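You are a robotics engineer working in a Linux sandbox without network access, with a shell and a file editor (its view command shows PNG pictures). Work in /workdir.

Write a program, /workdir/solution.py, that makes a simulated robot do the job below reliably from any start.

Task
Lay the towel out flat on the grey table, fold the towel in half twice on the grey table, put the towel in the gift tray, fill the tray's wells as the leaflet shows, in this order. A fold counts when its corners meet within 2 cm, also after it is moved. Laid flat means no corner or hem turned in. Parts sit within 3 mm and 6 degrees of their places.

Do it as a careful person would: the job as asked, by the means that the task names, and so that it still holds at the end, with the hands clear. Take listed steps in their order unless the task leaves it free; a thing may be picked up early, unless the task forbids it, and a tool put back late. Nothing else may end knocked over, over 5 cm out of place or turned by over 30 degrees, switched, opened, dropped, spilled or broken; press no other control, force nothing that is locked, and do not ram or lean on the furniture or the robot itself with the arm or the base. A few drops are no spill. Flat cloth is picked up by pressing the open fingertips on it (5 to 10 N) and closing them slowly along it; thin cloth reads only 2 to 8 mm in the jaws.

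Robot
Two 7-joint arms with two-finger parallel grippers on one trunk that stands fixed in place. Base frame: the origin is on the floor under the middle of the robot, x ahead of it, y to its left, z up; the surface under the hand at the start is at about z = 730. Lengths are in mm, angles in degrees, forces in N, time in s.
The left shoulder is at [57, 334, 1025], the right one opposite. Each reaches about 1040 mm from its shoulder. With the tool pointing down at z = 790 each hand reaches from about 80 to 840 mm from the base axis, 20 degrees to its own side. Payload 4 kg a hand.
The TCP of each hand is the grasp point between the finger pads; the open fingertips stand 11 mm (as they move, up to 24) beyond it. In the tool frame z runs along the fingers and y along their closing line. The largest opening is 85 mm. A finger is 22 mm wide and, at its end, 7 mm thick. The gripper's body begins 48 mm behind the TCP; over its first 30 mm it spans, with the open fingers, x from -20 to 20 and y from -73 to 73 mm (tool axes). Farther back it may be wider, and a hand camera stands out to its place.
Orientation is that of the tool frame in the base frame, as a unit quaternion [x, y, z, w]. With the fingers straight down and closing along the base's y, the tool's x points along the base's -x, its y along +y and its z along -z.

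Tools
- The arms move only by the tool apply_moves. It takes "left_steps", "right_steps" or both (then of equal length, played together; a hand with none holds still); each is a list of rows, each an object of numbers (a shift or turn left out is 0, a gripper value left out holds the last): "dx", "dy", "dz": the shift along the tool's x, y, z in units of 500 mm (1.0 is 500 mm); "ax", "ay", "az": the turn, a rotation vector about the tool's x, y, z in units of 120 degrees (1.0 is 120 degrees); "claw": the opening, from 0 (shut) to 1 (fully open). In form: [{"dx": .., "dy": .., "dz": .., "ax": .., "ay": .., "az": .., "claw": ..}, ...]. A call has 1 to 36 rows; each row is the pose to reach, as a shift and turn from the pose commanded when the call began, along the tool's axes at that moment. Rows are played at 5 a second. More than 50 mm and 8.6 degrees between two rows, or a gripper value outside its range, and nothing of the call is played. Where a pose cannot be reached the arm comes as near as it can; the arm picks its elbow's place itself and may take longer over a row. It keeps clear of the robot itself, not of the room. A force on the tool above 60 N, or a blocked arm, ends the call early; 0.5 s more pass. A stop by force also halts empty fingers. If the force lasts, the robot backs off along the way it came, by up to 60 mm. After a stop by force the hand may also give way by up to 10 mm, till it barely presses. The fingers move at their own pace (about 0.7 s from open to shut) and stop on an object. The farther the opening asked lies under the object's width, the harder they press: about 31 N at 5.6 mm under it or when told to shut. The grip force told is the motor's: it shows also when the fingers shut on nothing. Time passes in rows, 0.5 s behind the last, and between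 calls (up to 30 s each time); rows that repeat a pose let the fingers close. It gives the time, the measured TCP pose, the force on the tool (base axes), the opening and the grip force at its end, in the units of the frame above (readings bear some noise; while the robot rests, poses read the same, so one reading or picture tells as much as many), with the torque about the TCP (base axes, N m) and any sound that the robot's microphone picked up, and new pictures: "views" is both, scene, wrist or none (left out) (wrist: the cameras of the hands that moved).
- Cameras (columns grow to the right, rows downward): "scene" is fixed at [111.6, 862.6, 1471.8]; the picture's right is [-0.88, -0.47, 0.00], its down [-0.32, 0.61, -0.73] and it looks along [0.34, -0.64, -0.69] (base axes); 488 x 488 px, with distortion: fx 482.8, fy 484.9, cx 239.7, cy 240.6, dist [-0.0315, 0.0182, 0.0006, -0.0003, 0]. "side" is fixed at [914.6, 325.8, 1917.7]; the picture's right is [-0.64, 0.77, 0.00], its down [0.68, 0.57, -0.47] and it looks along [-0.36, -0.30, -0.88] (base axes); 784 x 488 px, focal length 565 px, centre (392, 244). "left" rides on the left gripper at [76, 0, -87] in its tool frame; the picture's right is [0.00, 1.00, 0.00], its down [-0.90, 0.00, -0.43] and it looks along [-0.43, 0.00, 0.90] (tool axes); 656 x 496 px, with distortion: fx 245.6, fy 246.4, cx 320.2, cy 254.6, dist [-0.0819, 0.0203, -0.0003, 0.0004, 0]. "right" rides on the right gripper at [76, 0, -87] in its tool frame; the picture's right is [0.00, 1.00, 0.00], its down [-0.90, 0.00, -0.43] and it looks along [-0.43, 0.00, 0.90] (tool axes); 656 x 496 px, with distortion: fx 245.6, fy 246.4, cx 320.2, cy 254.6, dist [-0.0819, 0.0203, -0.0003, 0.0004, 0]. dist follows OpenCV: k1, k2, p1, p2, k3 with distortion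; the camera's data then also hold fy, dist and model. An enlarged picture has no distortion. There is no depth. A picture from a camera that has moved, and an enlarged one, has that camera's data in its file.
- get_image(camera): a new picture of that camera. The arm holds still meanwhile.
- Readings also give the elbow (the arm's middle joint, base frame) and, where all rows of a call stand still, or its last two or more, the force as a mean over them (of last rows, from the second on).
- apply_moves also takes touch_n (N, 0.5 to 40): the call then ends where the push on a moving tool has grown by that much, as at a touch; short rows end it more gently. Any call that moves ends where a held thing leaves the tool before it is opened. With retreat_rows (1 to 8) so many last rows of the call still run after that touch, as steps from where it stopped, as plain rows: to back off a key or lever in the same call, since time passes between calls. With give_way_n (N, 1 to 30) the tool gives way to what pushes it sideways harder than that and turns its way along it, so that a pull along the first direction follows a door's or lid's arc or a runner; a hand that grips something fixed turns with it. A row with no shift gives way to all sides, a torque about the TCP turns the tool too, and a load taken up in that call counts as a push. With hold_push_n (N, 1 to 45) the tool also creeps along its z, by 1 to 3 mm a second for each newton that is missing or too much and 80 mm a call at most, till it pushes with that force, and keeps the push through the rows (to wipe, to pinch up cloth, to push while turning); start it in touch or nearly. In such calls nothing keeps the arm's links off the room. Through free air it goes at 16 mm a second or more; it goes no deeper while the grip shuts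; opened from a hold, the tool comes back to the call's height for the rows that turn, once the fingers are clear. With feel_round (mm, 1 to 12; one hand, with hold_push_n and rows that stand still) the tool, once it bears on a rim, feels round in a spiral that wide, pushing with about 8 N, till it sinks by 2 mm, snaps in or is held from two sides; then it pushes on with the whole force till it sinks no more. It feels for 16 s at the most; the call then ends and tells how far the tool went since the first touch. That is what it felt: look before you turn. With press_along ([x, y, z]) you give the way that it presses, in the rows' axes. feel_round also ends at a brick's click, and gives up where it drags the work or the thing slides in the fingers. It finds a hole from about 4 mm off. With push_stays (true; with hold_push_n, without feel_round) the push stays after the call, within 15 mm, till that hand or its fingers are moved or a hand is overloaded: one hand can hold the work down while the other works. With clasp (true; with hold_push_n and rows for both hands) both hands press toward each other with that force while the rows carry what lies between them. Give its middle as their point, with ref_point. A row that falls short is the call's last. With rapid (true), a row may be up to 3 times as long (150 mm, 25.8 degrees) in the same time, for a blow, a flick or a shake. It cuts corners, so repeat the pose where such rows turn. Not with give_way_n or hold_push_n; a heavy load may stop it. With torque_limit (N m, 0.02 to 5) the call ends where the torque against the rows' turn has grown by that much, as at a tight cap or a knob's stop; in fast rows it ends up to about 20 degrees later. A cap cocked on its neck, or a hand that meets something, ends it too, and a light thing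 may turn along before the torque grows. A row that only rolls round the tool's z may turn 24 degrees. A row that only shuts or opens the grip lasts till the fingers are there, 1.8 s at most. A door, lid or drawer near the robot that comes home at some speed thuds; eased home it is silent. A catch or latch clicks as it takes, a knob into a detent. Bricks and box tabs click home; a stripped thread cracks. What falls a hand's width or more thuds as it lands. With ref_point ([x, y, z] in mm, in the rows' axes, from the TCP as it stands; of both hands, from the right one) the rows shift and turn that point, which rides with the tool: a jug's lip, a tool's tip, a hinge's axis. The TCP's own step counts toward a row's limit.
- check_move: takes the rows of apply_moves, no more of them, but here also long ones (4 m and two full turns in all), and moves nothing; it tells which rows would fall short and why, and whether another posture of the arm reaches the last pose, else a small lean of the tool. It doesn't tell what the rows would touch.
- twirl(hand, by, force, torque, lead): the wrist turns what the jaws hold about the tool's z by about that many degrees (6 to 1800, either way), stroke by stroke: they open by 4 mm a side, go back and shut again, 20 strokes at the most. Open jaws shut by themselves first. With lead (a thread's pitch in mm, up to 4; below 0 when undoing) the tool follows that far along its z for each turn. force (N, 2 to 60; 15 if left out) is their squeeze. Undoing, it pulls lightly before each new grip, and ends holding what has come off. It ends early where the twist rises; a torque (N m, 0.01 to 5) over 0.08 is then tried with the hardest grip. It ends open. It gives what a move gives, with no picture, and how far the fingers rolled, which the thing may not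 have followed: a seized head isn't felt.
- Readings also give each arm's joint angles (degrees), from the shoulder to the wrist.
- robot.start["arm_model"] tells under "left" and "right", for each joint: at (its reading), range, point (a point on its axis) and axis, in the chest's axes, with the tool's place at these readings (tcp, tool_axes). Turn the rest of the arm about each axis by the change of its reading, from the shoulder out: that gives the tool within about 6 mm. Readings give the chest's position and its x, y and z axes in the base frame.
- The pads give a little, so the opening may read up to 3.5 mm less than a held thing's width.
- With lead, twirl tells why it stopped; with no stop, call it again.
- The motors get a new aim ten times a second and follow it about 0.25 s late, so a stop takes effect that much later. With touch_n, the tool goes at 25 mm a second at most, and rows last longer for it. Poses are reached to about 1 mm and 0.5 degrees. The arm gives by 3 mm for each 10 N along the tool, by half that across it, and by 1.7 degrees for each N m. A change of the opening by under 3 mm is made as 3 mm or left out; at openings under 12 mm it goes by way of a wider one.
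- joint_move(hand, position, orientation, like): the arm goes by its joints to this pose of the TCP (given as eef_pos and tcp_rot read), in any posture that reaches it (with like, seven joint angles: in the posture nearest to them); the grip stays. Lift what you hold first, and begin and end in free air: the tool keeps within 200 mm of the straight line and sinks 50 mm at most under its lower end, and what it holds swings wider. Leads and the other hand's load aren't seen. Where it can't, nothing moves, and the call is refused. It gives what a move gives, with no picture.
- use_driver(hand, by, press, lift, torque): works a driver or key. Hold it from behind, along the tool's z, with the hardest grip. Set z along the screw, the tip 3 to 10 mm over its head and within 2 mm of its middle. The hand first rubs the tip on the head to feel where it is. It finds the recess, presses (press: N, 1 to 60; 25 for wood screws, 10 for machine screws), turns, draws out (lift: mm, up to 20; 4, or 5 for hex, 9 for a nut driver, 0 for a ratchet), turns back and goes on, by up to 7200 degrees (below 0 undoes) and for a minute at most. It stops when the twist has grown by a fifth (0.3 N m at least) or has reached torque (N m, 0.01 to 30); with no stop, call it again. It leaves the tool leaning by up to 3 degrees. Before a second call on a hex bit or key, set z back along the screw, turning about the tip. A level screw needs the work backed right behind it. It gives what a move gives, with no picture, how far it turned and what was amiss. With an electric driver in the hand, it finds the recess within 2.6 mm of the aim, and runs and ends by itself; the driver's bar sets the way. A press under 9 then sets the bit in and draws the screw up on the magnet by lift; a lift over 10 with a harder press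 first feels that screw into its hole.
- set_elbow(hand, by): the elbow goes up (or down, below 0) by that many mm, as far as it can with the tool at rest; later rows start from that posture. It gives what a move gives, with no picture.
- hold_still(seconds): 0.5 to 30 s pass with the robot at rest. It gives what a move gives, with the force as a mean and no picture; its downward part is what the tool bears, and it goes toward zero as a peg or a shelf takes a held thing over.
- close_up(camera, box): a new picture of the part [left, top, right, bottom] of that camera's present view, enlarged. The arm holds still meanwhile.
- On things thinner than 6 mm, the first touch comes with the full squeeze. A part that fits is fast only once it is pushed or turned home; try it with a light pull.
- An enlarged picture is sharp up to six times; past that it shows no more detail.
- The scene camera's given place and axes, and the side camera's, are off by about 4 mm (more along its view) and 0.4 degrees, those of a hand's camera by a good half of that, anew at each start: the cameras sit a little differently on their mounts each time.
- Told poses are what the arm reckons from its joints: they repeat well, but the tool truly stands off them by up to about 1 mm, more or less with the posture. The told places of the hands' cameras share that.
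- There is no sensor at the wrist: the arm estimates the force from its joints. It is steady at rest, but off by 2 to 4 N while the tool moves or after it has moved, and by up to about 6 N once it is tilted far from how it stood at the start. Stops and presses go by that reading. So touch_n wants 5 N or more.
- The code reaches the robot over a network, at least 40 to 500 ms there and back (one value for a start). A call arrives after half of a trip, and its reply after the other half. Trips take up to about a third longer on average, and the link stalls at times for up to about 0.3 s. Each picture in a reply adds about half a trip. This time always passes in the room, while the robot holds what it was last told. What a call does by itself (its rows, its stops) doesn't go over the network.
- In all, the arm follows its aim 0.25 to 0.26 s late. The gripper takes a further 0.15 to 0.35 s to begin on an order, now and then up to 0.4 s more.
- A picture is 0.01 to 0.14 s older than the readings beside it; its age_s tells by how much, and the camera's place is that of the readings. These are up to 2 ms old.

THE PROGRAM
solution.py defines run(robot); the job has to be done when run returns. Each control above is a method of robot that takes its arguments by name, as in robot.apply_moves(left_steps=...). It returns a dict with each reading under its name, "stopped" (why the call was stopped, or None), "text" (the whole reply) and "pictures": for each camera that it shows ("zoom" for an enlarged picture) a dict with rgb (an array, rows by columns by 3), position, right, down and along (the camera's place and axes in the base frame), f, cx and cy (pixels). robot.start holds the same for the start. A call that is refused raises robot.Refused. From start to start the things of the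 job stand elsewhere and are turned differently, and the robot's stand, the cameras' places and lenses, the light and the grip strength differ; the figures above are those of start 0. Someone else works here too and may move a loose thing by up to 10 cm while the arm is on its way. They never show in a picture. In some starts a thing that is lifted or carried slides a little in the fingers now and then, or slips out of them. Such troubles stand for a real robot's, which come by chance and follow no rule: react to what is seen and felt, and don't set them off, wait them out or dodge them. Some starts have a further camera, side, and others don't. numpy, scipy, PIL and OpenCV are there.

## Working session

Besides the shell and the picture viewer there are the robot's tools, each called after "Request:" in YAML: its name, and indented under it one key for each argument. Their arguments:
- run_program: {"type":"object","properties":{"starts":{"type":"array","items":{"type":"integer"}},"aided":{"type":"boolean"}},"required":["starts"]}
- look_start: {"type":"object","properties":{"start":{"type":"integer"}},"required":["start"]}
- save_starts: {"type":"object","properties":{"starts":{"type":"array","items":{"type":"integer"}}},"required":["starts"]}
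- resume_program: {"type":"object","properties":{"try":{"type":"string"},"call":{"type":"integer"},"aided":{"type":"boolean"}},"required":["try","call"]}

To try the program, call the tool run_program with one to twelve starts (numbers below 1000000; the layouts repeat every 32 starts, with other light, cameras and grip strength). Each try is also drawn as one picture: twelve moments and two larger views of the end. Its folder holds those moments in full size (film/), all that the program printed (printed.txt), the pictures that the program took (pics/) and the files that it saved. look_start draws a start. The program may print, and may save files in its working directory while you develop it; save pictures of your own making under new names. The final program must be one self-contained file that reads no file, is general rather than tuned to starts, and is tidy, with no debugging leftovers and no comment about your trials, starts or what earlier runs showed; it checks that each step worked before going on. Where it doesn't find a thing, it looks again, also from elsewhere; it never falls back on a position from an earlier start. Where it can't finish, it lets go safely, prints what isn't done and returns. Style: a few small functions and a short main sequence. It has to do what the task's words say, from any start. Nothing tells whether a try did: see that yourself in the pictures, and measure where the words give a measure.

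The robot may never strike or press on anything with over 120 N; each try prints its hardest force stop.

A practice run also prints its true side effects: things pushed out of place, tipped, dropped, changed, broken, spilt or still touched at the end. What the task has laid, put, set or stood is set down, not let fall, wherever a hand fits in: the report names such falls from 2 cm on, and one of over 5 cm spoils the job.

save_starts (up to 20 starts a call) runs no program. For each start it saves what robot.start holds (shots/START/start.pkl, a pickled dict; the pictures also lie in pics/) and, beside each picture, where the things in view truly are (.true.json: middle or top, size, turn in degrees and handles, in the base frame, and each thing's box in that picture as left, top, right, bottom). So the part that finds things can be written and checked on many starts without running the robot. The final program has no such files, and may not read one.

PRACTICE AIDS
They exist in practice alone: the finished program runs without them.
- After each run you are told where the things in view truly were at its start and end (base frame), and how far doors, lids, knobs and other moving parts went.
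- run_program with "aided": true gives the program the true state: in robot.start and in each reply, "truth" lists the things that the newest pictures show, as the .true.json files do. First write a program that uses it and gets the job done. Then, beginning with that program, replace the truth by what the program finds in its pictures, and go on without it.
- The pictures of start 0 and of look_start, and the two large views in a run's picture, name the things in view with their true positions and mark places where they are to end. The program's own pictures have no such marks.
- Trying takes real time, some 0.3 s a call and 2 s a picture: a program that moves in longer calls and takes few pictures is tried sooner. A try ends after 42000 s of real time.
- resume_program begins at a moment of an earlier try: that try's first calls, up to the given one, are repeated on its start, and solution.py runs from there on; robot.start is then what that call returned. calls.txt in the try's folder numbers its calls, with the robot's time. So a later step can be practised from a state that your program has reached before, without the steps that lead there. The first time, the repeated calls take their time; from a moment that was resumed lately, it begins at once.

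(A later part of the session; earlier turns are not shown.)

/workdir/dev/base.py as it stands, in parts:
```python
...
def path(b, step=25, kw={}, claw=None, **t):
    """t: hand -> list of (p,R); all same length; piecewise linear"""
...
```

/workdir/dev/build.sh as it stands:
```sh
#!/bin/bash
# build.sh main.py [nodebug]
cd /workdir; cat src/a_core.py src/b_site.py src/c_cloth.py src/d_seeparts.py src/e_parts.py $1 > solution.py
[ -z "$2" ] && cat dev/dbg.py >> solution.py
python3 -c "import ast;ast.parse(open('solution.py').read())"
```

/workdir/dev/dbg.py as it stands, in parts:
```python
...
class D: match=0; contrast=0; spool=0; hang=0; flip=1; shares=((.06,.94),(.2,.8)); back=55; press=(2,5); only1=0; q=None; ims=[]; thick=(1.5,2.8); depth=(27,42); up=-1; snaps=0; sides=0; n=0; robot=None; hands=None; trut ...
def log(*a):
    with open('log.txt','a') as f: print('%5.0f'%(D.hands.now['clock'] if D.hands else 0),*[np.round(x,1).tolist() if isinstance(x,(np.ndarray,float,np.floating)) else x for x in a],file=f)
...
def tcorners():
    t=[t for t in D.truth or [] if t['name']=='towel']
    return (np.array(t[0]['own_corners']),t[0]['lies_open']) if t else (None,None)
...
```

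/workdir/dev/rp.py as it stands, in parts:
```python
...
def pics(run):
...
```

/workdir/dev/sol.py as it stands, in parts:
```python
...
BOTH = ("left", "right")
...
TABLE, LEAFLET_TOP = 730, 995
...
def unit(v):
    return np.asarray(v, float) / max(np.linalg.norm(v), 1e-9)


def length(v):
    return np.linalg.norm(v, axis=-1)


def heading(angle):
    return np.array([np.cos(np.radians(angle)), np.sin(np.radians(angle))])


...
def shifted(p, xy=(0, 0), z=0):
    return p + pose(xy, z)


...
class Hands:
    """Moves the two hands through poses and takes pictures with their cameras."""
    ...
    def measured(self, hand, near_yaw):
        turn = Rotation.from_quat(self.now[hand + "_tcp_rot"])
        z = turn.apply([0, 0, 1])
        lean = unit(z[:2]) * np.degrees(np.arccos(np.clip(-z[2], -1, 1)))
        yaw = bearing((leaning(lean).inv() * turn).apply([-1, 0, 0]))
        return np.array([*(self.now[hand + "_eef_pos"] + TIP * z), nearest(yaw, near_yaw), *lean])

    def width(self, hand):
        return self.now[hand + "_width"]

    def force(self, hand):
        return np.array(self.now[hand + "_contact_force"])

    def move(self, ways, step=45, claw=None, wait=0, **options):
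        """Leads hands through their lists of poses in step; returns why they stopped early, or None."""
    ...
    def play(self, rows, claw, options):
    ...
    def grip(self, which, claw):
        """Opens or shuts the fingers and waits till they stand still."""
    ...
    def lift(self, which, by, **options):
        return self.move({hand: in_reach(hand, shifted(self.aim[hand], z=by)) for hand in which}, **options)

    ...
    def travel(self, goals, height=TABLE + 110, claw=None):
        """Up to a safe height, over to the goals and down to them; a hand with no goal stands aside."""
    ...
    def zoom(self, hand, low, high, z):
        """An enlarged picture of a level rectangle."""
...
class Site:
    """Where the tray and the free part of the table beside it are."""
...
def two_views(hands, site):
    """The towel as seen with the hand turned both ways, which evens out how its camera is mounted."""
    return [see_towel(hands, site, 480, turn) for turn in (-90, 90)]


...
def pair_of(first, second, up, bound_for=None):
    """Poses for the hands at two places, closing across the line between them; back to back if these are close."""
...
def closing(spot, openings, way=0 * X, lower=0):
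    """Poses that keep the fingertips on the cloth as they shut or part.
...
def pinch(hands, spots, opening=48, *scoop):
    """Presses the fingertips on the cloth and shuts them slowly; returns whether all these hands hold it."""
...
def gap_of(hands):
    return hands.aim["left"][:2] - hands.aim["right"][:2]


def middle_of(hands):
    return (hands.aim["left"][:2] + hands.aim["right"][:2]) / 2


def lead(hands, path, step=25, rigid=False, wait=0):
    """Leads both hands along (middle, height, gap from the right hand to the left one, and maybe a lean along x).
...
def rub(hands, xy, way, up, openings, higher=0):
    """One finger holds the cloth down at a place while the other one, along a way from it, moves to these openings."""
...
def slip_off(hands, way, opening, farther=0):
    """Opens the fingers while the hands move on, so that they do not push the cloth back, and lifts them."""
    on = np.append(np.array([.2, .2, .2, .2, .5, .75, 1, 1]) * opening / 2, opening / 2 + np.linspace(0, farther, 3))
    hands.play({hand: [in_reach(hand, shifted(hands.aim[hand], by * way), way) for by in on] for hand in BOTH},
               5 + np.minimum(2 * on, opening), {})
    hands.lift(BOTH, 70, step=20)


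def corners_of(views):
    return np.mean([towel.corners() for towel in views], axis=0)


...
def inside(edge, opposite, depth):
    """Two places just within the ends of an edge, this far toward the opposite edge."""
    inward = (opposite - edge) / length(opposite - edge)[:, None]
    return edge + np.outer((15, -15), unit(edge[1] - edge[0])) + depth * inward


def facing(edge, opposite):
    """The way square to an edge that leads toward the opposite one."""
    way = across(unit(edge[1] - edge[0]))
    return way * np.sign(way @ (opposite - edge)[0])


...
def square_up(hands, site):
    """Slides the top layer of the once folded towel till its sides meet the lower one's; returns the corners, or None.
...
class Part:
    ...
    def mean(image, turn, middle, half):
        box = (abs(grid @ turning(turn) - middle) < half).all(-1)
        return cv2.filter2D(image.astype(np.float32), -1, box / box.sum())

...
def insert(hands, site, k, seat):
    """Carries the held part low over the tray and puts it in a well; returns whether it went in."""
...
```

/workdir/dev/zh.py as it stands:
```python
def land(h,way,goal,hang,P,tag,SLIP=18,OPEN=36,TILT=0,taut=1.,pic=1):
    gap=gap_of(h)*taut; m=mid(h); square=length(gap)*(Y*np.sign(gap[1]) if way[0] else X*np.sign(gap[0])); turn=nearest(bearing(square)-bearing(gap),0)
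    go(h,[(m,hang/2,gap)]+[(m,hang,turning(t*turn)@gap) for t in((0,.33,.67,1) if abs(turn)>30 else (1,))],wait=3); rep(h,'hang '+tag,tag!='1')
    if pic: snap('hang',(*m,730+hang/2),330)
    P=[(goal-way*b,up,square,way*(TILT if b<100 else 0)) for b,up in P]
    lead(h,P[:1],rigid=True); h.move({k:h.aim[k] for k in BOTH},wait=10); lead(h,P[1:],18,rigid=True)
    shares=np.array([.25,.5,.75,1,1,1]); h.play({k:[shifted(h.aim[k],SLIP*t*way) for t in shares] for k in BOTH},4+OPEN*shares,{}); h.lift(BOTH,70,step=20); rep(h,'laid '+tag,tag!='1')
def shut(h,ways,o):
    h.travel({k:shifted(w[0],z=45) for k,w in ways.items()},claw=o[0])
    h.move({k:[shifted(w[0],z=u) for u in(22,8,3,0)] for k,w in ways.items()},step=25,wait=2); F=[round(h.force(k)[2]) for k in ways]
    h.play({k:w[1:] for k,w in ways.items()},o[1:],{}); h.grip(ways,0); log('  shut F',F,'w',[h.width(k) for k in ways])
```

View /workdir/dev/m.jpg

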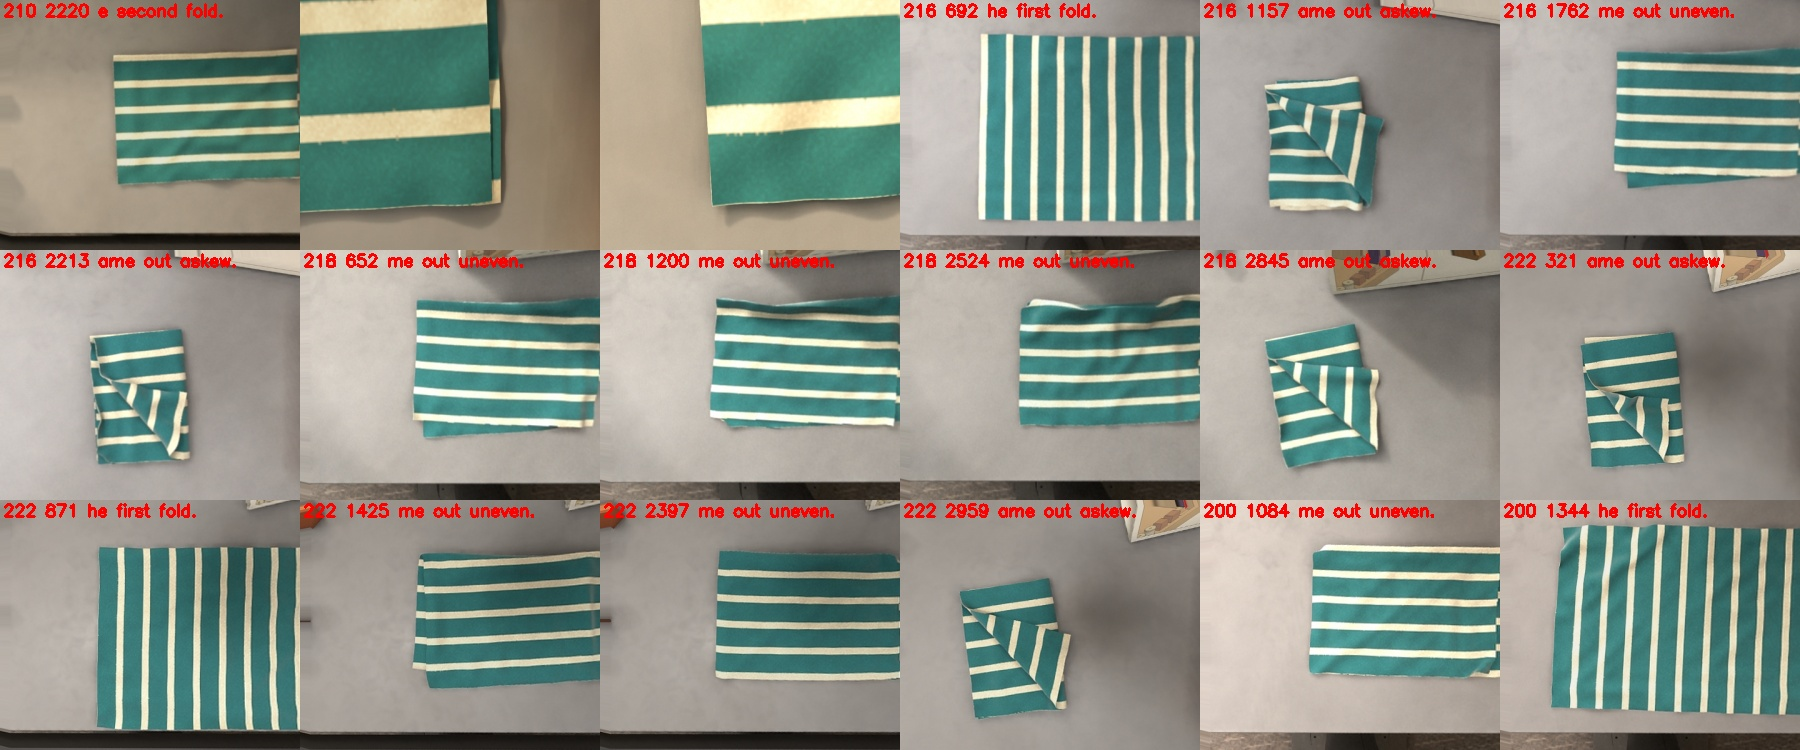

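```bash
cd /workdir; python3 - <<'EOF'
import sys; sys.path.insert(0,'/workdir/dev')
from rp import *
for run,t1 in (('146_start222',325),('146_start216',440),('146_start219',440),('146_start217',480),('146_start218',460)):
    print(run,' '.join('%d@%d:h%d'%(c['call'],c['t'],c['position'][2]-730) for c in pics(run) if c['kind']=='zoom' and t1-170<c['t']<t1))
EOF
cat dev/r3.py | head -30
```

```text
146_start222 93@172:h429 97@183:h429 99@187:h479 101@193:h478 112@226:h478 114@232:h479 116@236:h286 118@239:h290 125@258:h478 127@264:h478 129@267:h283 131@271:h290 149@320:h428
146_start216 137@291:h480 139@297:h480 141@301:h287 143@303:h290 150@317:h480 152@323:h480 154@327:h288 156@330:h290 174@381:h431 176@384:h290 183@397:h290 190@410:h290 196@423:h290 203@436:h291
146_start219 155@300:h480 157@306:h480 159@309:h288 161@311:h290 168@324:h480 170@330:h480 172@333:h287 174@335:h290 192@384:h430 194@386:h290 201@398:h290 208@410:h291 214@421:h290 221@434:h290
146_start217 143@310:h481 145@316:h481 156@357:h481 158@364:h481 160@368:h288 162@371:h290 169@386:h480 171@393:h481 173@397:h288 175@401:h291 193@455:h431 195@459:h290 202@473:h290
146_start218 134@299:h479 136@306:h480 138@310:h289 140@314:h289 158@372:h429 160@375:h287 167@392:h287 174@409:h287 180@424:h284 187@440:h287 194@456:h283
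def rel(tag,pic=None):
    h=D.hands
    if pic is not None: snap(tag,(*pic,750),260,CAM)
    c=cs()
    if c is None: return log(tag,'none')
    if not hasattr(D,'o'): D.o=np.argsort(-c[:,2])
    c=c[D.o]; near=min(BOTH,key=lambda k:h.aim[k][0]); log(tag,*['%d,%d,%d'%tuple(v) for v in (c-c[-1]).round()],'| from hand %d'%(c[-1,1]-h.aim[near][1]),'max %d'%max(length(a-b) for a in c for b in c),'w',h.width('left'),h.width('right'))
def run(robot):
    h=Hands(robot); site=site_of(*SITE); D.folding=1; rel('0')
    crease, hems = see_towel(h, site).corners()[np.array([[0, 1], [3, 2]])]
    goal, way = site.in_tray(BED - (10, 42+56-DEPTH)), -Y
    pinch(h, pair_of(*inside(crease, hems, DEPTH), UP, goal), OPEN, facing(crease, hems), LOWER); nr=lambda:min((h.aim[k][:2] for k in BOTH),key=lambda p:p[0])+(0,40)*1
    rel('pinch',nr())
    start, gap = middle_of(h), gap_of(h); square = length(gap) * across(way) * np.sign(across(way) @ gap)
    lead(h,[(start + a * way, u, gap) for a,u in RISE],15,rigid=True); rel('up',nr())
    lead(h,[(goal - back * way, up, square) for back, up in PATH[:2]],15,rigid=True); rel('rim')
    lead(h,[(goal - back * way, up, square) for back, up in PATH[2:]],15,rigid=True); rel('down',nr())
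    RELEASE(h); h.move({hand: shifted(h.aim[hand], z=90) for hand in BOTH}, step=20); p=nr(); h.part(); rel('free',p)
DEPTH,OPEN,UP,LOWER=56,68,.5,3.5; CAM='scene'; PATH=((170, 62), (110, 62), (50, 48), (20, 30), (0, 19))
def RELEASE(h): h.move({hand: h.aim[hand] for hand in BOTH}, claw=70, wait=2)
RISE=((12,30),(40,62))
```

```bash
cd /workdir; cat dev/base.py; cat dev/mk.sh; grep -l "def site_of" dev/*.py
```

```text
import numpy as np, cv2, time, pickle
from scipy.spatial.transform import Rotation as Rot, Slerp

DOWN = np.diag([-1.0, 1.0, -1.0])
CAM_AT = np.array([76.0, 0, -87.0])
def Rz(a): return Rot.from_euler('z', a, degrees=True).as_matrix()
def Ry(a): return Rot.from_euler('y', a, degrees=True).as_matrix()
def Rx(a): return Rot.from_euler('x', a, degrees=True).as_matrix()
def down(yaw=0, pitch=0, roll=0):
    return Rz(yaw) @ Ry(pitch) @ Rx(roll) @ DOWN

class Bot:
    def __init__(s, robot):
        s.r = robot; s.last = robot.start
        s.cmd = {h: s.pose(h) for h in ('left', 'right')}
        s.claw = {h: s.last[h + '_width'] / 85 for h in ('left', 'right')}
        s.n = 0
    def pose(s, h):
        return np.array(s.last[h + '_eef_pos'], float), Rot.from_quat(s.last[h + '_tcp_rot']).as_matrix()
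    def play(s, paths, **kw):
        """paths: hand -> list of (p,R,claw or None)"""
        n = len(next(iter(paths.values())))
        for i in range(0, n, 36):
            a = {}
            for h, path in paths.items():
                p0, R0 = s.cmd[h]; rows = []
                for p, R, c in path[i:i + 36]:
                    d = R0.T @ (p - p0) / 500; w = np.degrees(Rot.from_matrix(R0.T @ R).as_rotvec()) / 120
                    row = dict(zip(('dx', 'dy', 'dz', 'ax', 'ay', 'az'), map(float, [*d, *w])))
                    if c is not None: row['claw'] = float(np.clip(c / 85, 0, 1))
                    rows.append(row)
                a[h + '_steps'] = rows
            k = dict(kw)
            if i + 36 < n: k.pop('views', None)
            s.last = {**s.last, **s.r.apply_moves(**a, **k)}
            for h, path in paths.items():
                p, R, c = path[i:i + 36][-1]
                mp, mR = s.pose(h)
                if s.last['stopped'] or 'hold_push_n' in kw or np.linalg.norm(mp - p) > 8: s.cmd[h] = (mp, mR)
                else: s.cmd[h] = (np.array(p, float), R)
            if s.last['stopped']:
                print('STOP', s.last['stopped']); break
        return s.last
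    def line(s, a, b, n, claw=None):
        sl = Slerp([0, 1], Rot.from_matrix([a[1], b[1]]))
        return [(a[0] + (np.array(b[0], float) - a[0]) * t, sl(t).as_matrix(), claw) for t in np.arange(1, n + 1) / n]
    def need(s, a, b, step, turn=8):
        return max(1, int(np.ceil(max(np.linalg.norm(a[0] - b[0]) / step, np.degrees(Rot.from_matrix(a[1].T @ b[1]).magnitude()) / turn))))
    def go(s, step=45, claw=None, kw={}, **t):
        t = {h: (np.array(v[0], float), v[1] if v[1] is not None else s.cmd[h][1]) for h, v in t.items()}
        n = max(s.need(s.cmd[h], v, step) for h, v in t.items())
        return s.play({h: s.line(s.cmd[h], v, n, claw) for h, v in t.items()}, **kw)
    def grip(s, h, w, n=1, **kw):
        return s.play({h: [(*s.cmd[h], w)] * n}, **kw)
    def save(s, name, obj):
        pickle.dump(obj, open(name + '.pkl', 'wb'))
    def shot(s, cam, name=None, box=None):
        r = s.r.close_up(camera=cam, box=[int(b) for b in box]) if box is not None else s.r.get_image(camera=cam)
        p = r['pictures']['zoom' if box is not None else cam]
        if name:
            s.save(name, dict(pic=p, truth=r.get('truth'), reading={k: v for k, v in s.last.items() if k != 'pictures'}))
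            cv2.imwrite(name + '.png', p['rgb'][..., ::-1])
        return p
def project(c, P):
    P = np.asarray(P, float) - c['position']
    x, y, z = P @ c['right'], P @ c['down'], P @ c['along']
    x, y = x / z, y / z
    if 'dist' in c:
        k1, k2, p1, p2, k3 = c['dist']; r2 = x * x + y * y; g = 1 + k1 * r2 + k2 * r2 * r2 + k3 * r2 ** 3
        x, y = x * g + 2 * p1 * x * y + p2 * (r2 + 2 * x * x), y * g + p1 * (r2 + 2 * y * y) + 2 * p2 * x * y
    return np.stack([c['cx'] + c['f'] * x, c['cy'] + c.get('fy', c['f']) * y], -1)
def find(truth, name):
    T = truth['things'] if isinstance(truth, dict) else truth
    return [t for t in T if t['name'] == name]
def tw(b):
    r=b.r.get_image(camera='scene'); t=find(r['truth'],'towel')
    if t: print('   towel',t[0]['own_corners'],t[0]['lies_open'],t[0]['top_z'])
    return t[0] if t else None
def rd(b,h,tag=''):
    L=b.last; print(tag,'t',L['clock'],h,L[h+'_eef_pos'],'F',L[h+'_contact_force'],'w',L[h+'_width'],'g',L[h+'_gripper_force'],L['stopped'],'real %.0f'%(time.time()-T0))
T0=time.time(); CAMS={}
def zoom_at(b,cam,P,size,name):
    if cam in('scene','side'):
        if cam not in CAMS: CAMS[cam]=b.r.start.get('pictures',{}).get(cam) or b.shot(cam)
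        p=CAMS[cam]
    else:
        q,R=b.pose(cam)
        p=dict(position=q+R@CAM_AT,right=R@[0,1,0],down=R@[-.9,0,-.43],along=R@[-.43,0,.9],f=245.6,cx=320.2,cy=254.6,dist=[-0.0819,0.0203,0,0,0],rgb=np.zeros((496,656)))
    px=project(p,P); H,W=p['rgb'].shape[:2]
    s=size*p['f']/((np.array(P)-p['position'])@p['along'])/2; sy=min(s*H/W,H/2-1); s=min(s,W/2-1)
    x=np.clip(px[0],s,W-s-1);y=np.clip(px[1],sy,H-sy-1)
    return b.shot(cam,name,[x-s,y-sy,x+s,y+sy])
def tipz(w): return 730+25.3-(57-np.sqrt(57**2-max(w/2-5,0)**2))
def pinch(b, w=36, rows=3, f=7, **t):
    """t: hand=(xy,R)"""
    b.go(**{h:([*v[0][:2],800],v[1]) for h,v in t.items()},claw=w)
    b.go(**{h:([*v[0][:2],tipz(w)+3],v[1]) for h,v in t.items()},step=15)
    r=b.play({h:[(*b.cmd[h],c) for c in [w,w]+list(np.linspace(w,0,rows+1)[1:])] for h in t},hold_push_n=f)
    for h in t: rd(b,h,'pinch')
def top(b,h,c,name,z=950,zoom=520):
    b.go(**{h:([c[0]+10,c[1],z],down(0,10))},claw=85)
    zoom_at(b,h,[c[0],c[1],730],zoom,name)
def corners(b):
    return np.array(tw(b)['own_corners'])
def path(b, step=25, kw={}, claw=None, **t):
    """t: hand -> list of (p,R); all same length; piecewise linear"""
    cur={h:b.cmd[h] for h in t}; out={h:[] for h in t}
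    for i in range(len(next(iter(t.values())))):
        nx={h:(np.array(t[h][i][0],float),cur[h][1] if t[h][i][1] is None else t[h][i][1]) for h in t}
        n=max(b.need(cur[h],nx[h],step) for h in t)
        for h in t: out[h]+=b.line(cur[h],nx[h],n,claw)
        cur=nx
    return b.play(out,**kw)
def view(b,name,c=(470,90),h='right',size=600):
    o='left' if h=='right' else 'right'
    b.go(**{o:([400,450 if o=='left' else -350,1000],down(0)),h:([c[0]+40,c[1],980],down(0,10))},claw=85)
    zoom_at(b,h,[c[0],c[1],730],size,name)
def pinch(b, w=40, z=753, up=800, **t):
    """t: hand=(xy,R)"""
    b.go(**{h:([*v[0][:2],up],v[1]) for h,v in t.items()},claw=w)
    a={}
    for h,v in t.items():
        R=v[1]; tip=np.array([*v[0][:2],z-24.]); p=tip-R[:,2]*24
        sinx=abs(R[2,0]); p[2]+=11*sinx
        a[h]=b.line(b.cmd[h],(p+[0,0,6],R),2)+[(p+[0,0,2],R,None),(p,R,None),(p,R,None),(p,R,0),(p,R,0),(p,R,0)]
    b.play(a)
    for h in t: rd(b,h,'pinch')
def view(b,name,c=(470,90),h='right',size=560):
    o='left' if h=='right' else 'right'
    b.go(**{o:([400,450 if o=='left' else -350,1000],down(0)),h:([c[0]+75,c[1],1030],down(0,0))},claw=85)
    zoom_at(b,h,[c[0],c[1],730],size,name)
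def frame(p,q):
    u=(p-q)[:2]; u=u/np.linalg.norm(u); v=np.array([u[1],-u[0]]); return u,v,np.degrees(np.arctan2(v[1],v[0]))
#!/bin/bash
# mk.sh yN.py "params"
cd /workdir; (cat dev/yh.py dev/zh.py dev/$1; echo "$2") > dev/cur.py; dev/build.sh dev/cur.py
dev/x6.py
dev/x7.py
dev/x8.py
dev/x9.py
dev/xh.py
dev/yh.py
```

```bash
cd /workdir; cat > dev/qh.py <<'EOF'
def site_of(h,tx,ty):
    s=Site.__new__(Site); s.tray=np.array([tx,ty,0.]); s.right=ty+143; s.far=h.free_to=tx+153; s.near=tx-190; s.left=s.right+700
    s.middle=np.array([(s.near+s.far)/2,np.clip(s.right+245,-160,340)]); return s
def cs():
    D.truth=D.robot.get_image(camera='scene').get('truth'); return tcorners()[0]
def fm(h,tag):
    o=[]
    for n in BOTH:
        m=h.measured(n,h.aim[n][3])-h.aim[n]
        o.append('%s F%s M%s dz%.1f dl%s w%.1f'%(n[0],np.round(h.force(n)).astype(int).tolist(),np.round(h.now[n+'_moment'],2).tolist(),m[2],np.round(m[4:],1).tolist(),h.width(n)))
    log(tag,*o)
def tile(h,n,tag,size=55):
    p=h.aim[n][:2]; cam=h.zoom(n,p-size,p+size,TABLE+10); im=cv2.resize(cam['rgb'][...,::-1],(330,250),interpolation=cv2.INTER_AREA)
    cv2.putText(im,'%s %s'%(tag,n[0]),(5,20),0,.6,(0,0,255),2); D.ims.append(im); T=D.ims+[0*im]*(-len(D.ims)%5)
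    cv2.imwrite('m.jpg',np.vstack([np.hstack(T[i:i+5]) for i in range(0,len(T),5)]))
def where(tag,ref=None):
    c=cs()
    if c is not None: log('  ',tag,*['%d,%d,%d'%tuple(v) for v in (c-(*(ref if ref is not None else (0,0)),730)).round()])
EOF
cat > dev/q1.py <<'EOF'
def run(robot):
    h=Hands(robot); site=site_of(h,*SITE); D.folding=1
    corners=corners_of(two_views(h,site)); edge,goal=corners[[0,1]],corners[[3,2]]; where('0',edge[0])
    spots=pair_of(*inside(edge,goal,45),-1,goal.mean(0)); log(*spots.values()); near=min(BOTH,key=lambda n:spots[n][0])
    openings=np.linspace(58,0,15); ways={n:list(closing(s,openings,facing(edge,goal),2.8)) for n,s in spots.items()}
    h.travel({n:shifted(w[0],z=45) for n,w in ways.items()},claw=58); h.move({n:shifted(w[0],z=12) for n,w in ways.items()},wait=3); fm(h,'above')
    h.move({n:[shifted(w[0],z=z) for z in (8,3,0)] for n,w in ways.items()},wait=3); fm(h,'down'); tile(h,near,'down')
    for a,b in ((1,5),(5,7),(7,9),(9,12),(12,15)):
        h.play({n:w[a:b]+w[b-1:b]*2 for n,w in ways.items()},[*openings[a:b]]+2*[openings[b-1]],{}); fm(h,'o%d'%openings[b-1]); tile(h,near,'o%d'%openings[b-1]); where('',edge[0])
    h.grip(BOTH,0); h.lift(BOTH,30); fm(h,'up'); tile(h,near,'up'); where('',edge[0])
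EOF
cat > dev/mkq.sh <<'EOF'
#!/bin/bash
cd /workdir; (cat dev/qh.py dev/$1; echo "$2") > dev/cur.py; dev/build.sh dev/cur.py
EOF
chmod +x dev/mkq.sh; dev/mkq.sh q1.py "SITE=(375,-425)"
```

```text
(no output)
```

Request:
resume_program:
  try: "146_start222"
  call: 131
  aided: true

```text
start 222: the program ran to its end; ended at 304 s after 31 calls; force stops 0; side effects: guest towel is still touched; picture: runs/147_start222/film.png
truly, at the start (base frame, mm): towel middle [445.0, 4.0, 753.0], its own corners [[409.0, 100.0, 731.0], [420.0, -21.0, 731.0], [408.0, -119.0, 735.0], [454.0, 58.0, 731.0]], 19% lying open; grey table top [515.0, -95.0, 730.0], turned -90.0 degrees; gift tray top [375.0, -399.0, 735.0], turned -90.0 degrees; cedar block middle [341.0, 152.0, 752.0], turned 7.0 degrees; cedar block middle [535.0, 289.0, 752.0], turned -133.0 degrees; soap bar middle [258.0, 222.0, 752.0], turned 177.0 degrees; teal mending spool middle [291.0, 344.0, 753.0], turned 41.0 degrees; yellow mending spool middle [474.0, 336.0, 753.0], turned 19.0 degrees; cream mending spool middle [629.0, 213.0, 753.0], turned -144.0 degrees; gift tray leaflet middle [685.0, -305.0, 863.0], turned -77.0 degrees; gift tray middle [375.0, -425.0, 745.0], turned -90.0 degrees
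truly, at the end (base frame, mm): towel middle [369.0, -64.0, 740.0], its own corners [[274.0, -178.0, 763.0], [277.0, -178.0, 768.0], [263.0, 75.0, 736.0], [267.0, 75.0, 731.0]], 44% lying open; grey table top [515.0, -95.0, 730.0], turned -90.0 degrees; gift tray top [375.0, -399.0, 735.0], turned -90.0 degrees; cedar block middle [369.0, 311.0, 752.0], turned 34.0 degrees; cedar block middle [535.0, 289.0, 752.0], turned -133.0 degrees; soap bar middle [550.0, 368.0, 752.0], turned -151.0 degrees; teal mending spool middle [291.0, 344.0, 753.0], turned 41.0 degrees; yellow mending spool middle [474.0, 336.0, 753.0], turned 19.0 degrees; cream mending spool middle [629.0, 213.0, 753.0], turned -144.0 degrees; gift tray leaflet middle [685.0, -305.0, 863.0], turned -77.0 degrees; gift tray middle [375.0, -425.0, 745.0], turned -90.0 degrees
```

```bash
cd /workdir; cat runs/147*/log.txt | cut -c1-220
```

```text
  281 views #5 [207, 296, 208, 297] open 0.51 -3,-3 -5,0 true 1.5
  281    0 0,-1,1 3,2,6 -11,298,6 -6,298,1
  281 [287.3, -174.5, 729.0, 3.1, 0.1, 0.0] [464.4, -165.0, 729.0, -176.9, 0.0, 0.0]
  289 above l F[-1, 2, -3] M[-0.5, -0.07, 0.08] dz0.6 dl[-0.2, -0.3] w58.1 r F[-1, 1, 0] M[-0.08, -0.32, 0.29] dz0.3 dl[0.2, 0.2] w58.3
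  291 down l F[0, 1, 2] M[-0.32, 0.02, 0.02] dz3.5 dl[-0.2, -0.3] w58.3 r F[-1, 2, 6] M[-0.5, 0.1, 0.12] dz3.6 dl[0.1, -0.2] w58.8
  293 o41 l F[1, -1, 2] M[-0.2, 0.15, 0.06] dz3.6 dl[0.3, -0.3] w39.6 r F[0, -3, 8] M[-0.51, -0.15, 0.16] dz4.0 dl[0.2, -0.3] w40.3
  293     1,3,4 4,3,8 -11,296,6 -7,296,1
  294 o33 l F[0, -1, 3] M[-0.2, 0.18, -0.03] dz3.6 dl[0.1, -0.6] w32.9 r F[0, -2, 7] M[-0.29, -0.14, 0.23] dz3.6 dl[0.5, -0.4] w33.6
  294     1,10,4 4,10,8 -12,295,6 -7,295,1
  296 o24 l F[2, 1, 3] M[-0.28, 0.38, 0.1] dz3.5 dl[0.1, -0.3] w22.8 r F[-2, -2, 8] M[-0.4, -0.42, -0.07] dz3.6 dl[0.4, -0.1] w24.0
  296     1,19,4 4,19,9 -12,295,6 -7,295,1
  298 o12 l F[1, -1, 3] M[-0.1, 0.35, 0.08] dz3.1 dl[0.3, -0.4] w11.5 r F[-1, -2, 6] M[-0.3, -0.15, 0.02] dz3.5 dl[0.1, 0.1] w12.5
  298     1,31,4 4,30,9 -12,295,6 -7,295,1
  300 o0 l F[1, -2, 6] M[0.01, 0.17, -0.01] dz4.2 dl[0.6, -0.3] w6.7 r F[-1, 0, 4] M[-0.16, -0.02, 0.08] dz2.3 dl[0.2, 0.5] w4.3
  300     1,39,6 4,38,12 -11,295,6 -7,295,1
  303 up l F[1, -1, -2] M[-0.11, 0.17, -0.15] dz0.4 dl[0.1, 0.0] w4.8 r F[0, 1, 0] M[-0.02, 0.13, -0.09] dz1.2 dl[0.3, 0.5] w4.3
  303     0,42,33 3,42,38 -11,295,6 -7,295,1
  303 END real 724
```

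View /workdir/runs/147_start222/m.jpg

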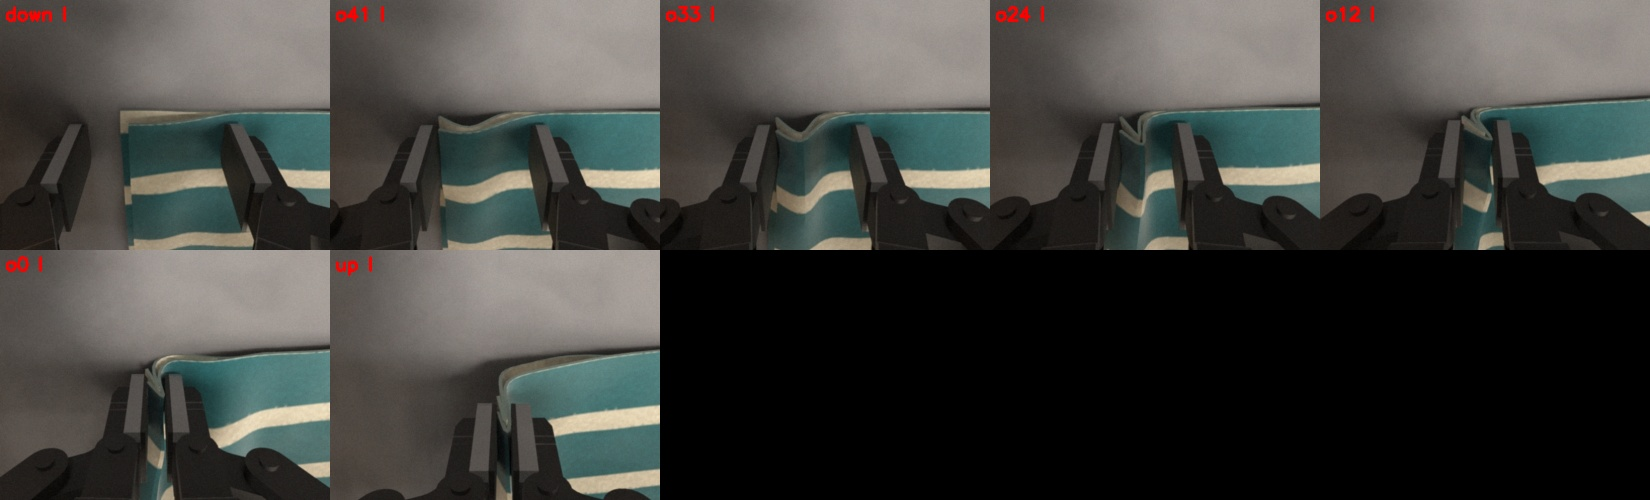

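```bash
cd /workdir; cat > dev/q2.py <<'EOF'
def run(robot):
    h=Hands(robot); site=site_of(h,*SITE); D.folding=1
    corners=corners_of(two_views(h,site)); edge,goal=corners[[0,1]],corners[[3,2]]; where('0',edge[0])
    spots=pair_of(*inside(edge,goal,45),-1,goal.mean(0)); near=min(BOTH,key=lambda n:spots[n][0])
    pinch(h,spots,58,facing(edge,goal),2.8); fm(h,'p'); tile(h,near,'p'); where('',edge[0])
    targets=inside(goal,edge,54)
    start, end, gap = middle_of(h), targets.mean(0), gap_of(h)
    last = unit(targets[1] - targets[0]) * length(gap) * np.sign((targets[1] - targets[0]) @ gap)
    angles = np.array([20, 45, 70, 95, 120, 145, 165, 180])
    arc = [(start + (1 - cos) / 2 * (end - start), 78 * sin + angle / 15, gap + (1 - cos) / 2 * (last - gap)) for angle, (cos, sin) in zip(angles, heading(angles).T)]
    for a,b in ((0,1),(1,3),(3,5),(5,8)):
        lead(h,arc[a:b],20,rigid=True); tile(h,near,'a%d'%b); where('a w%.1f %.1f'%(h.width('left'),h.width('right')),edge[0])
    way=-facing(goal,edge); slip_off(h,way,44,24); tile(h,near,'off'); where('off',edge[0])
    for xy in inside(goal, edge, 60)[::-1]: rub(h, xy, way, 2, range(4, 80, 5), 3)
    where('swept',edge[0])
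EOF
dev/mkq.sh q2.py "SITE=(375,-425)"
```

```text
(no output)
```

Request:
resume_program:
  try: "146_start222"
  call: 131
  aided: true

```text
start 222: the program ran to its end; ended at 332 s after 39 calls; force stops 0; side effects: none; picture: runs/148_start222/film.png
truly, at the start (base frame, mm): towel middle [445.0, 4.0, 753.0], its own corners [[409.0, 100.0, 731.0], [420.0, -21.0, 731.0], [408.0, -119.0, 735.0], [454.0, 58.0, 731.0]], 19% lying open; grey table top [515.0, -95.0, 730.0], turned -90.0 degrees; gift tray top [375.0, -399.0, 735.0], turned -90.0 degrees; cedar block middle [341.0, 152.0, 752.0], turned 7.0 degrees; cedar block middle [535.0, 289.0, 752.0], turned -133.0 degrees; soap bar middle [258.0, 222.0, 752.0], turned 177.0 degrees; teal mending spool middle [291.0, 344.0, 753.0], turned 41.0 degrees; yellow mending spool middle [474.0, 336.0, 753.0], turned 19.0 degrees; cream mending spool middle [629.0, 213.0, 753.0], turned -144.0 degrees; gift tray leaflet middle [685.0, -305.0, 863.0], turned -77.0 degrees; gift tray middle [375.0, -425.0, 745.0], turned -90.0 degrees
truly, at the end (base frame, mm): towel middle [367.0, 7.0, 734.0], its own corners [[262.0, 57.0, 746.0], [262.0, 65.0, 746.0], [261.0, 67.0, 734.0], [266.0, 66.0, 731.0]], 26% lying open; grey table top [515.0, -95.0, 730.0], turned -90.0 degrees; gift tray top [375.0, -399.0, 735.0], turned -90.0 degrees; cedar block middle [369.0, 311.0, 752.0], turned 34.0 degrees; cedar block middle [535.0, 289.0, 752.0], turned -133.0 degrees; soap bar middle [550.0, 368.0, 752.0], turned -151.0 degrees; teal mending spool middle [291.0, 344.0, 753.0], turned 41.0 degrees; yellow mending spool middle [474.0, 336.0, 753.0], turned 19.0 degrees; cream mending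 spool middle [629.0, 213.0, 753.0], turned -144.0 degrees
```

```bash
cd /workdir; cat runs/148*/log.txt | cut -c1-220; cp runs/148*/m.jpg dev/m.jpg
```

```text
  281 views #5 [207, 296, 208, 297] open 0.51 -3,-3 -5,0 true 1.5
  281    0 0,-1,1 3,2,6 -11,298,6 -6,298,1
  295   pinch l(287,-174) lean 0 w 8.4 F 4 r(464,-165) lean 0 w 3.1 F 6
  295 p l F[1, -1, 4] M[-0.11, 0.36, 0.08] dz4.7 dl[-0.0, -0.4] w8.4 r F[-2, 0, 6] M[-0.15, -0.34, 0.39] dz2.4 dl[0.2, 0.1] w3.1
  295     0,38,5 2,37,11 -11,294,7 -7,294,1
  297    a w5.5 3.1 -1,49,31 2,48,37 -11,294,7 -7,294,1
  298    a w5.5 3.1 -3,108,80 -1,107,86 -12,294,6 -7,293,1
  300    a w5.5 3.1 -6,191,78 -4,190,84 -12,294,6 -7,293,1
  302    a w5.5 3.1 -9,240,14 -7,240,20 -13,288,6 -8,288,1
  307    off -11,276,20 -11,284,18 -13,289,5 -8,289,1
  332    swept -12,277,16 -12,285,16 -13,287,4 -8,286,1
  332 END real 184
```

View /workdir/dev/m.jpg

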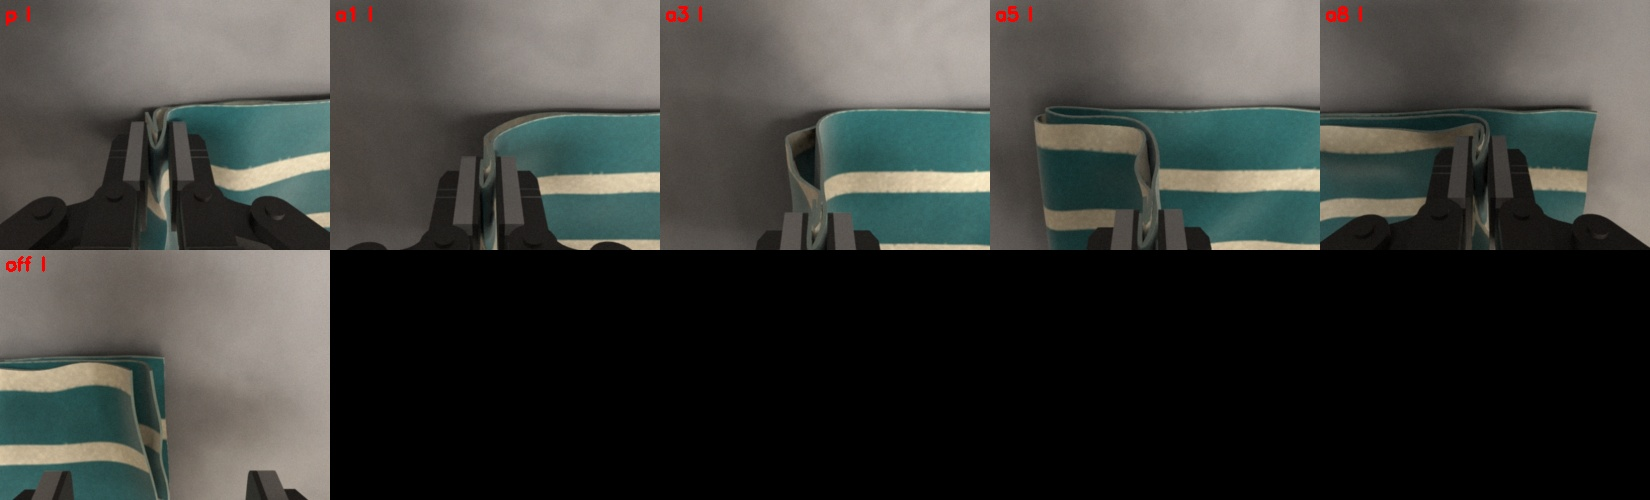

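```bash
cd /workdir; sed -n 131,149p runs/146_start222/calls.txt | tr '\n' ';'; cat > dev/q3.py <<'EOF'
def run(robot):
    h=Hands(robot); site=site_of(h,*SITE); D.folding=1; near=min(BOTH,key=lambda n:h.aim[n][0]); ref=h.aim[near][:2].copy()
    log(h.aim['left'],h.aim['right']); fm(h,'p'); tile(h,near,'p',35); where('',ref)
    for tag,f in STEPS:
        f(h,near); fm(h,tag); tile(h,near,tag,35); where('',ref)
up=lambda z:('up%d'%z,lambda h,n:h.move({k:shifted(h.aim[k],z=z) for k in BOTH},step=5,wait=3))
def _chew(h,n,o): h.move({n:h.aim[n]},claw=o,wait=2); h.grip([n],0)
chew=lambda o:('chew%d'%o,lambda h,n:_chew(h,n,o))
EOF
dev/mkq.sh q3.py "SITE=(375,-425); STEPS=[up(3),up(5),up(20)]"
```

```text
131 271.2 s close_up;132 277.4 s apply_moves;133 279.2 s apply_moves;134 282.6 s apply_moves;135 284.0 s apply_moves;136 284.8 s apply_moves;137 289.4 s apply_moves;138 292.2 s apply_moves;139 293.7 s apply_moves;140 299.6 s apply_moves;141 301.3 s apply_moves;142 306.1 s apply_moves;143 307.1 s apply_moves;144 310.9 s apply_moves;145 312.7 s apply_moves;146 317.2 s apply_moves;147 318.2 s apply_moves;148 320.8 s apply_moves;149 320.9 s close_up;
```

Request:
resume_program:
  try: "146_start222"
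  call: 136
  aided: true

```text
start 222: the program ran to its end; ended at 291 s after 12 calls; force stops 0; side effects: guest towel is still touched; picture: runs/149_start222/film.png
truly, at the start (base frame, mm): towel middle [445.0, 4.0, 753.0], its own corners [[409.0, 100.0, 731.0], [420.0, -21.0, 731.0], [408.0, -119.0, 735.0], [454.0, 58.0, 731.0]], 19% lying open; grey table top [515.0, -95.0, 730.0], turned -90.0 degrees; gift tray top [375.0, -399.0, 735.0], turned -90.0 degrees; cedar block middle [341.0, 152.0, 752.0], turned 7.0 degrees; cedar block middle [535.0, 289.0, 752.0], turned -133.0 degrees; soap bar middle [258.0, 222.0, 752.0], turned 177.0 degrees; teal mending spool middle [291.0, 344.0, 753.0], turned 41.0 degrees; yellow mending spool middle [474.0, 336.0, 753.0], turned 19.0 degrees; cream mending spool middle [629.0, 213.0, 753.0], turned -144.0 degrees; gift tray leaflet middle [685.0, -305.0, 863.0], turned -77.0 degrees; gift tray middle [375.0, -425.0, 745.0], turned -90.0 degrees
truly, at the end (base frame, mm): towel middle [371.0, -66.0, 738.0], its own corners [[289.0, -220.0, 732.0], [279.0, -184.0, 781.0], [264.0, 74.0, 736.0], [269.0, 74.0, 731.0]], 46% lying open; grey table top [515.0, -95.0, 730.0], turned -90.0 degrees; gift tray top [375.0, -399.0, 735.0], turned -90.0 degrees; cedar block middle [369.0, 311.0, 752.0], turned 34.0 degrees; cedar block middle [535.0, 289.0, 752.0], turned -133.0 degrees; soap bar middle [550.0, 368.0, 752.0], turned -151.0 degrees; teal mending spool middle [291.0, 344.0, 753.0], turned 41.0 degrees; yellow mending spool middle [474.0, 336.0, 753.0], turned 19.0 degrees; cream mending spool middle [629.0, 213.0, 753.0], turned -144.0 degrees; gift tray leaflet middle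 [685.0, -305.0, 863.0], turned -77.0 degrees; gift tray middle [375.0, -425.0, 745.0], turned -90.0 degrees
```

```bash
cd /workdir; cat runs/149*/log.txt | cut -c1-220; cp runs/149*/m.jpg dev/m.jpg
```

```text
  285 [287.3, -176.5, 731.2, 3.0, -0.1, 7.9] [465.5, -165.6, 731.3, -176.8, -0.2, 7.9]
  285 p l F[3, 0, 3] M[-0.37, 0.37, 0.09] dz0.0 dl[0.0, 0.0] w10.8 r F[-2, -2, 7] M[0.01, -0.08, 0.11] dz0.0 dl[0.0, 0.0] w3.6
  285     -12,-6,1 -8,-9,26 -23,251,6 -18,251,1
  287 up3 l F[3, 1, 0] M[-0.35, 0.32, 0.15] dz-2.6 dl[-0.0, 0.2] w10.8 r F[-1, 0, 1] M[0.13, -0.07, 0.08] dz-2.7 dl[-0.1, 0.1] w3.6
  287     -13,-4,2 -8,-7,27 -23,251,6 -18,251,1
  288 up5 l F[2, 1, -3] M[-0.36, 0.29, 0.15] dz-3.0 dl[-0.1, 0.2] w10.3 r F[-1, 0, 0] M[0.08, -0.29, 0.05] dz-3.3 dl[-0.1, 0.1] w3.6
  288     -8,-10,1 -8,-7,31 -23,251,6 -18,251,1
  291 up20 l F[2, 1, -3] M[-0.22, 0.29, 0.03] dz-2.7 dl[-0.1, 0.2] w10.3 r F[0, 2, 0] M[0.0, -0.1, -0.08] dz-2.9 dl[-0.0, 0.1] w3.6
  291     2,-43,2 -8,-7,51 -23,251,6 -18,251,1
  291 END real 61
```

View /workdir/dev/m.jpg

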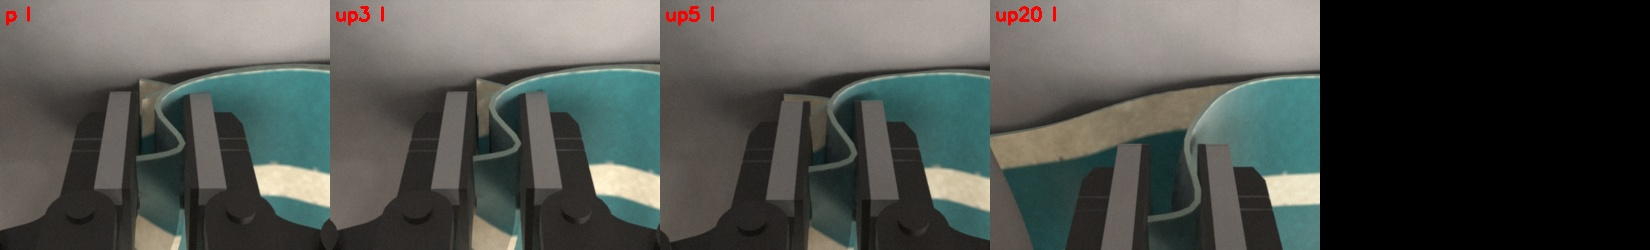

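```bash
cd /workdir; cat > dev/q4.py <<'EOF'
def run(robot):
    h=Hands(robot); site=site_of(h,*SITE); D.folding=1; near=min(BOTH,key=lambda n:h.aim[n][0]); ref=h.aim[near][:2].copy()
    where('',ref)
    slip_off(h,-Y,50); where('off',ref); tile(h,near,'off')
    for _ in range(NT):
        corners=square_up(h,site); log('sq',corners is not None)
        edge,goal=corners[[0,1]],corners[[3,2]]
        pinch(h, pair_of(*inside(edge, goal, 45), -1, goal.mean(0)), 58, facing(edge, goal), 2.8); fm(h,'p'); tile(h,near,'p',35); where('',ref)
        h.move({k:shifted(h.aim[k],z=8) for k in BOTH},step=5,wait=2); fm(h,'up'); 
        slip_off(h,-Y,50); where('off',ref); tile(h,near,'off')
EOF
dev/mkq.sh q4.py "SITE=(375,-425); NT=3"
```

```text
(no output)
```

Request:
resume_program:
  try: "146_start222"
  call: 136
  aided: true

```text
start 222: the program ran to its end; ended at 301 s after 11 calls; force stops 0; side effects: none; picture: runs/150_start222/film.png
truly, at the start (base frame, mm): towel middle [445.0, 4.0, 753.0], its own corners [[409.0, 100.0, 731.0], [420.0, -21.0, 731.0], [408.0, -119.0, 735.0], [454.0, 58.0, 731.0]], 19% lying open; grey table top [515.0, -95.0, 730.0], turned -90.0 degrees; gift tray top [375.0, -399.0, 735.0], turned -90.0 degrees; cedar block middle [341.0, 152.0, 752.0], turned 7.0 degrees; cedar block middle [535.0, 289.0, 752.0], turned -133.0 degrees; soap bar middle [258.0, 222.0, 752.0], turned 177.0 degrees; teal mending spool middle [291.0, 344.0, 753.0], turned 41.0 degrees; yellow mending spool middle [474.0, 336.0, 753.0], turned 19.0 degrees; cream mending spool middle [629.0, 213.0, 753.0], turned -144.0 degrees; gift tray leaflet middle [685.0, -305.0, 863.0], turned -77.0 degrees; gift tray middle [375.0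, -425.0, 745.0], turned -90.0 degrees
truly, at the end (base frame, mm): towel middle [370.0, -68.0, 733.0], its own corners [[277.0, -196.0, 731.0], [279.0, -219.0, 735.0], [263.0, 74.0, 736.0], [268.0, 73.0, 731.0]], 49% lying open; grey table top [515.0, -95.0, 730.0], turned -90.0 degrees; gift tray top [375.0, -399.0, 735.0], turned -90.0 degrees; cedar block middle [369.0, 311.0, 752.0], turned 34.0 degrees; cedar block middle [535.0, 289.0, 752.0], turned -133.0 degrees; soap bar middle [550.0, 368.0, 752.0], turned -151.0 degrees; teal mending spool middle [291.0, 344.0, 753.0], turned 41.0 degrees; yellow mending spool middle [474.0, 336.0, 753.0], turned 19.0 degrees; cream mending spool middle [629.0, 213.0, 753.0], turned -144.0 degrees
```

```bash
cd /workdir; cat runs/150*/log.txt | cut -c1-170; cp runs/150*/m.jpg dev/m.jpg
```

```text
  285     -12,-6,1 -8,-9,26 -23,251,6 -18,251,1
  289    off -10,-19,1 -8,-42,5 -24,251,6 -19,250,1
  301 views #11 [206, 275, 208, 290] open 0.49 -2,23 -5,1 true -11.0
  301 sq False
  301 CRASH TypeError("'NoneType' object is not subscriptable") [('run', 1759), ('run', 1592)]
  301 END real 27
```

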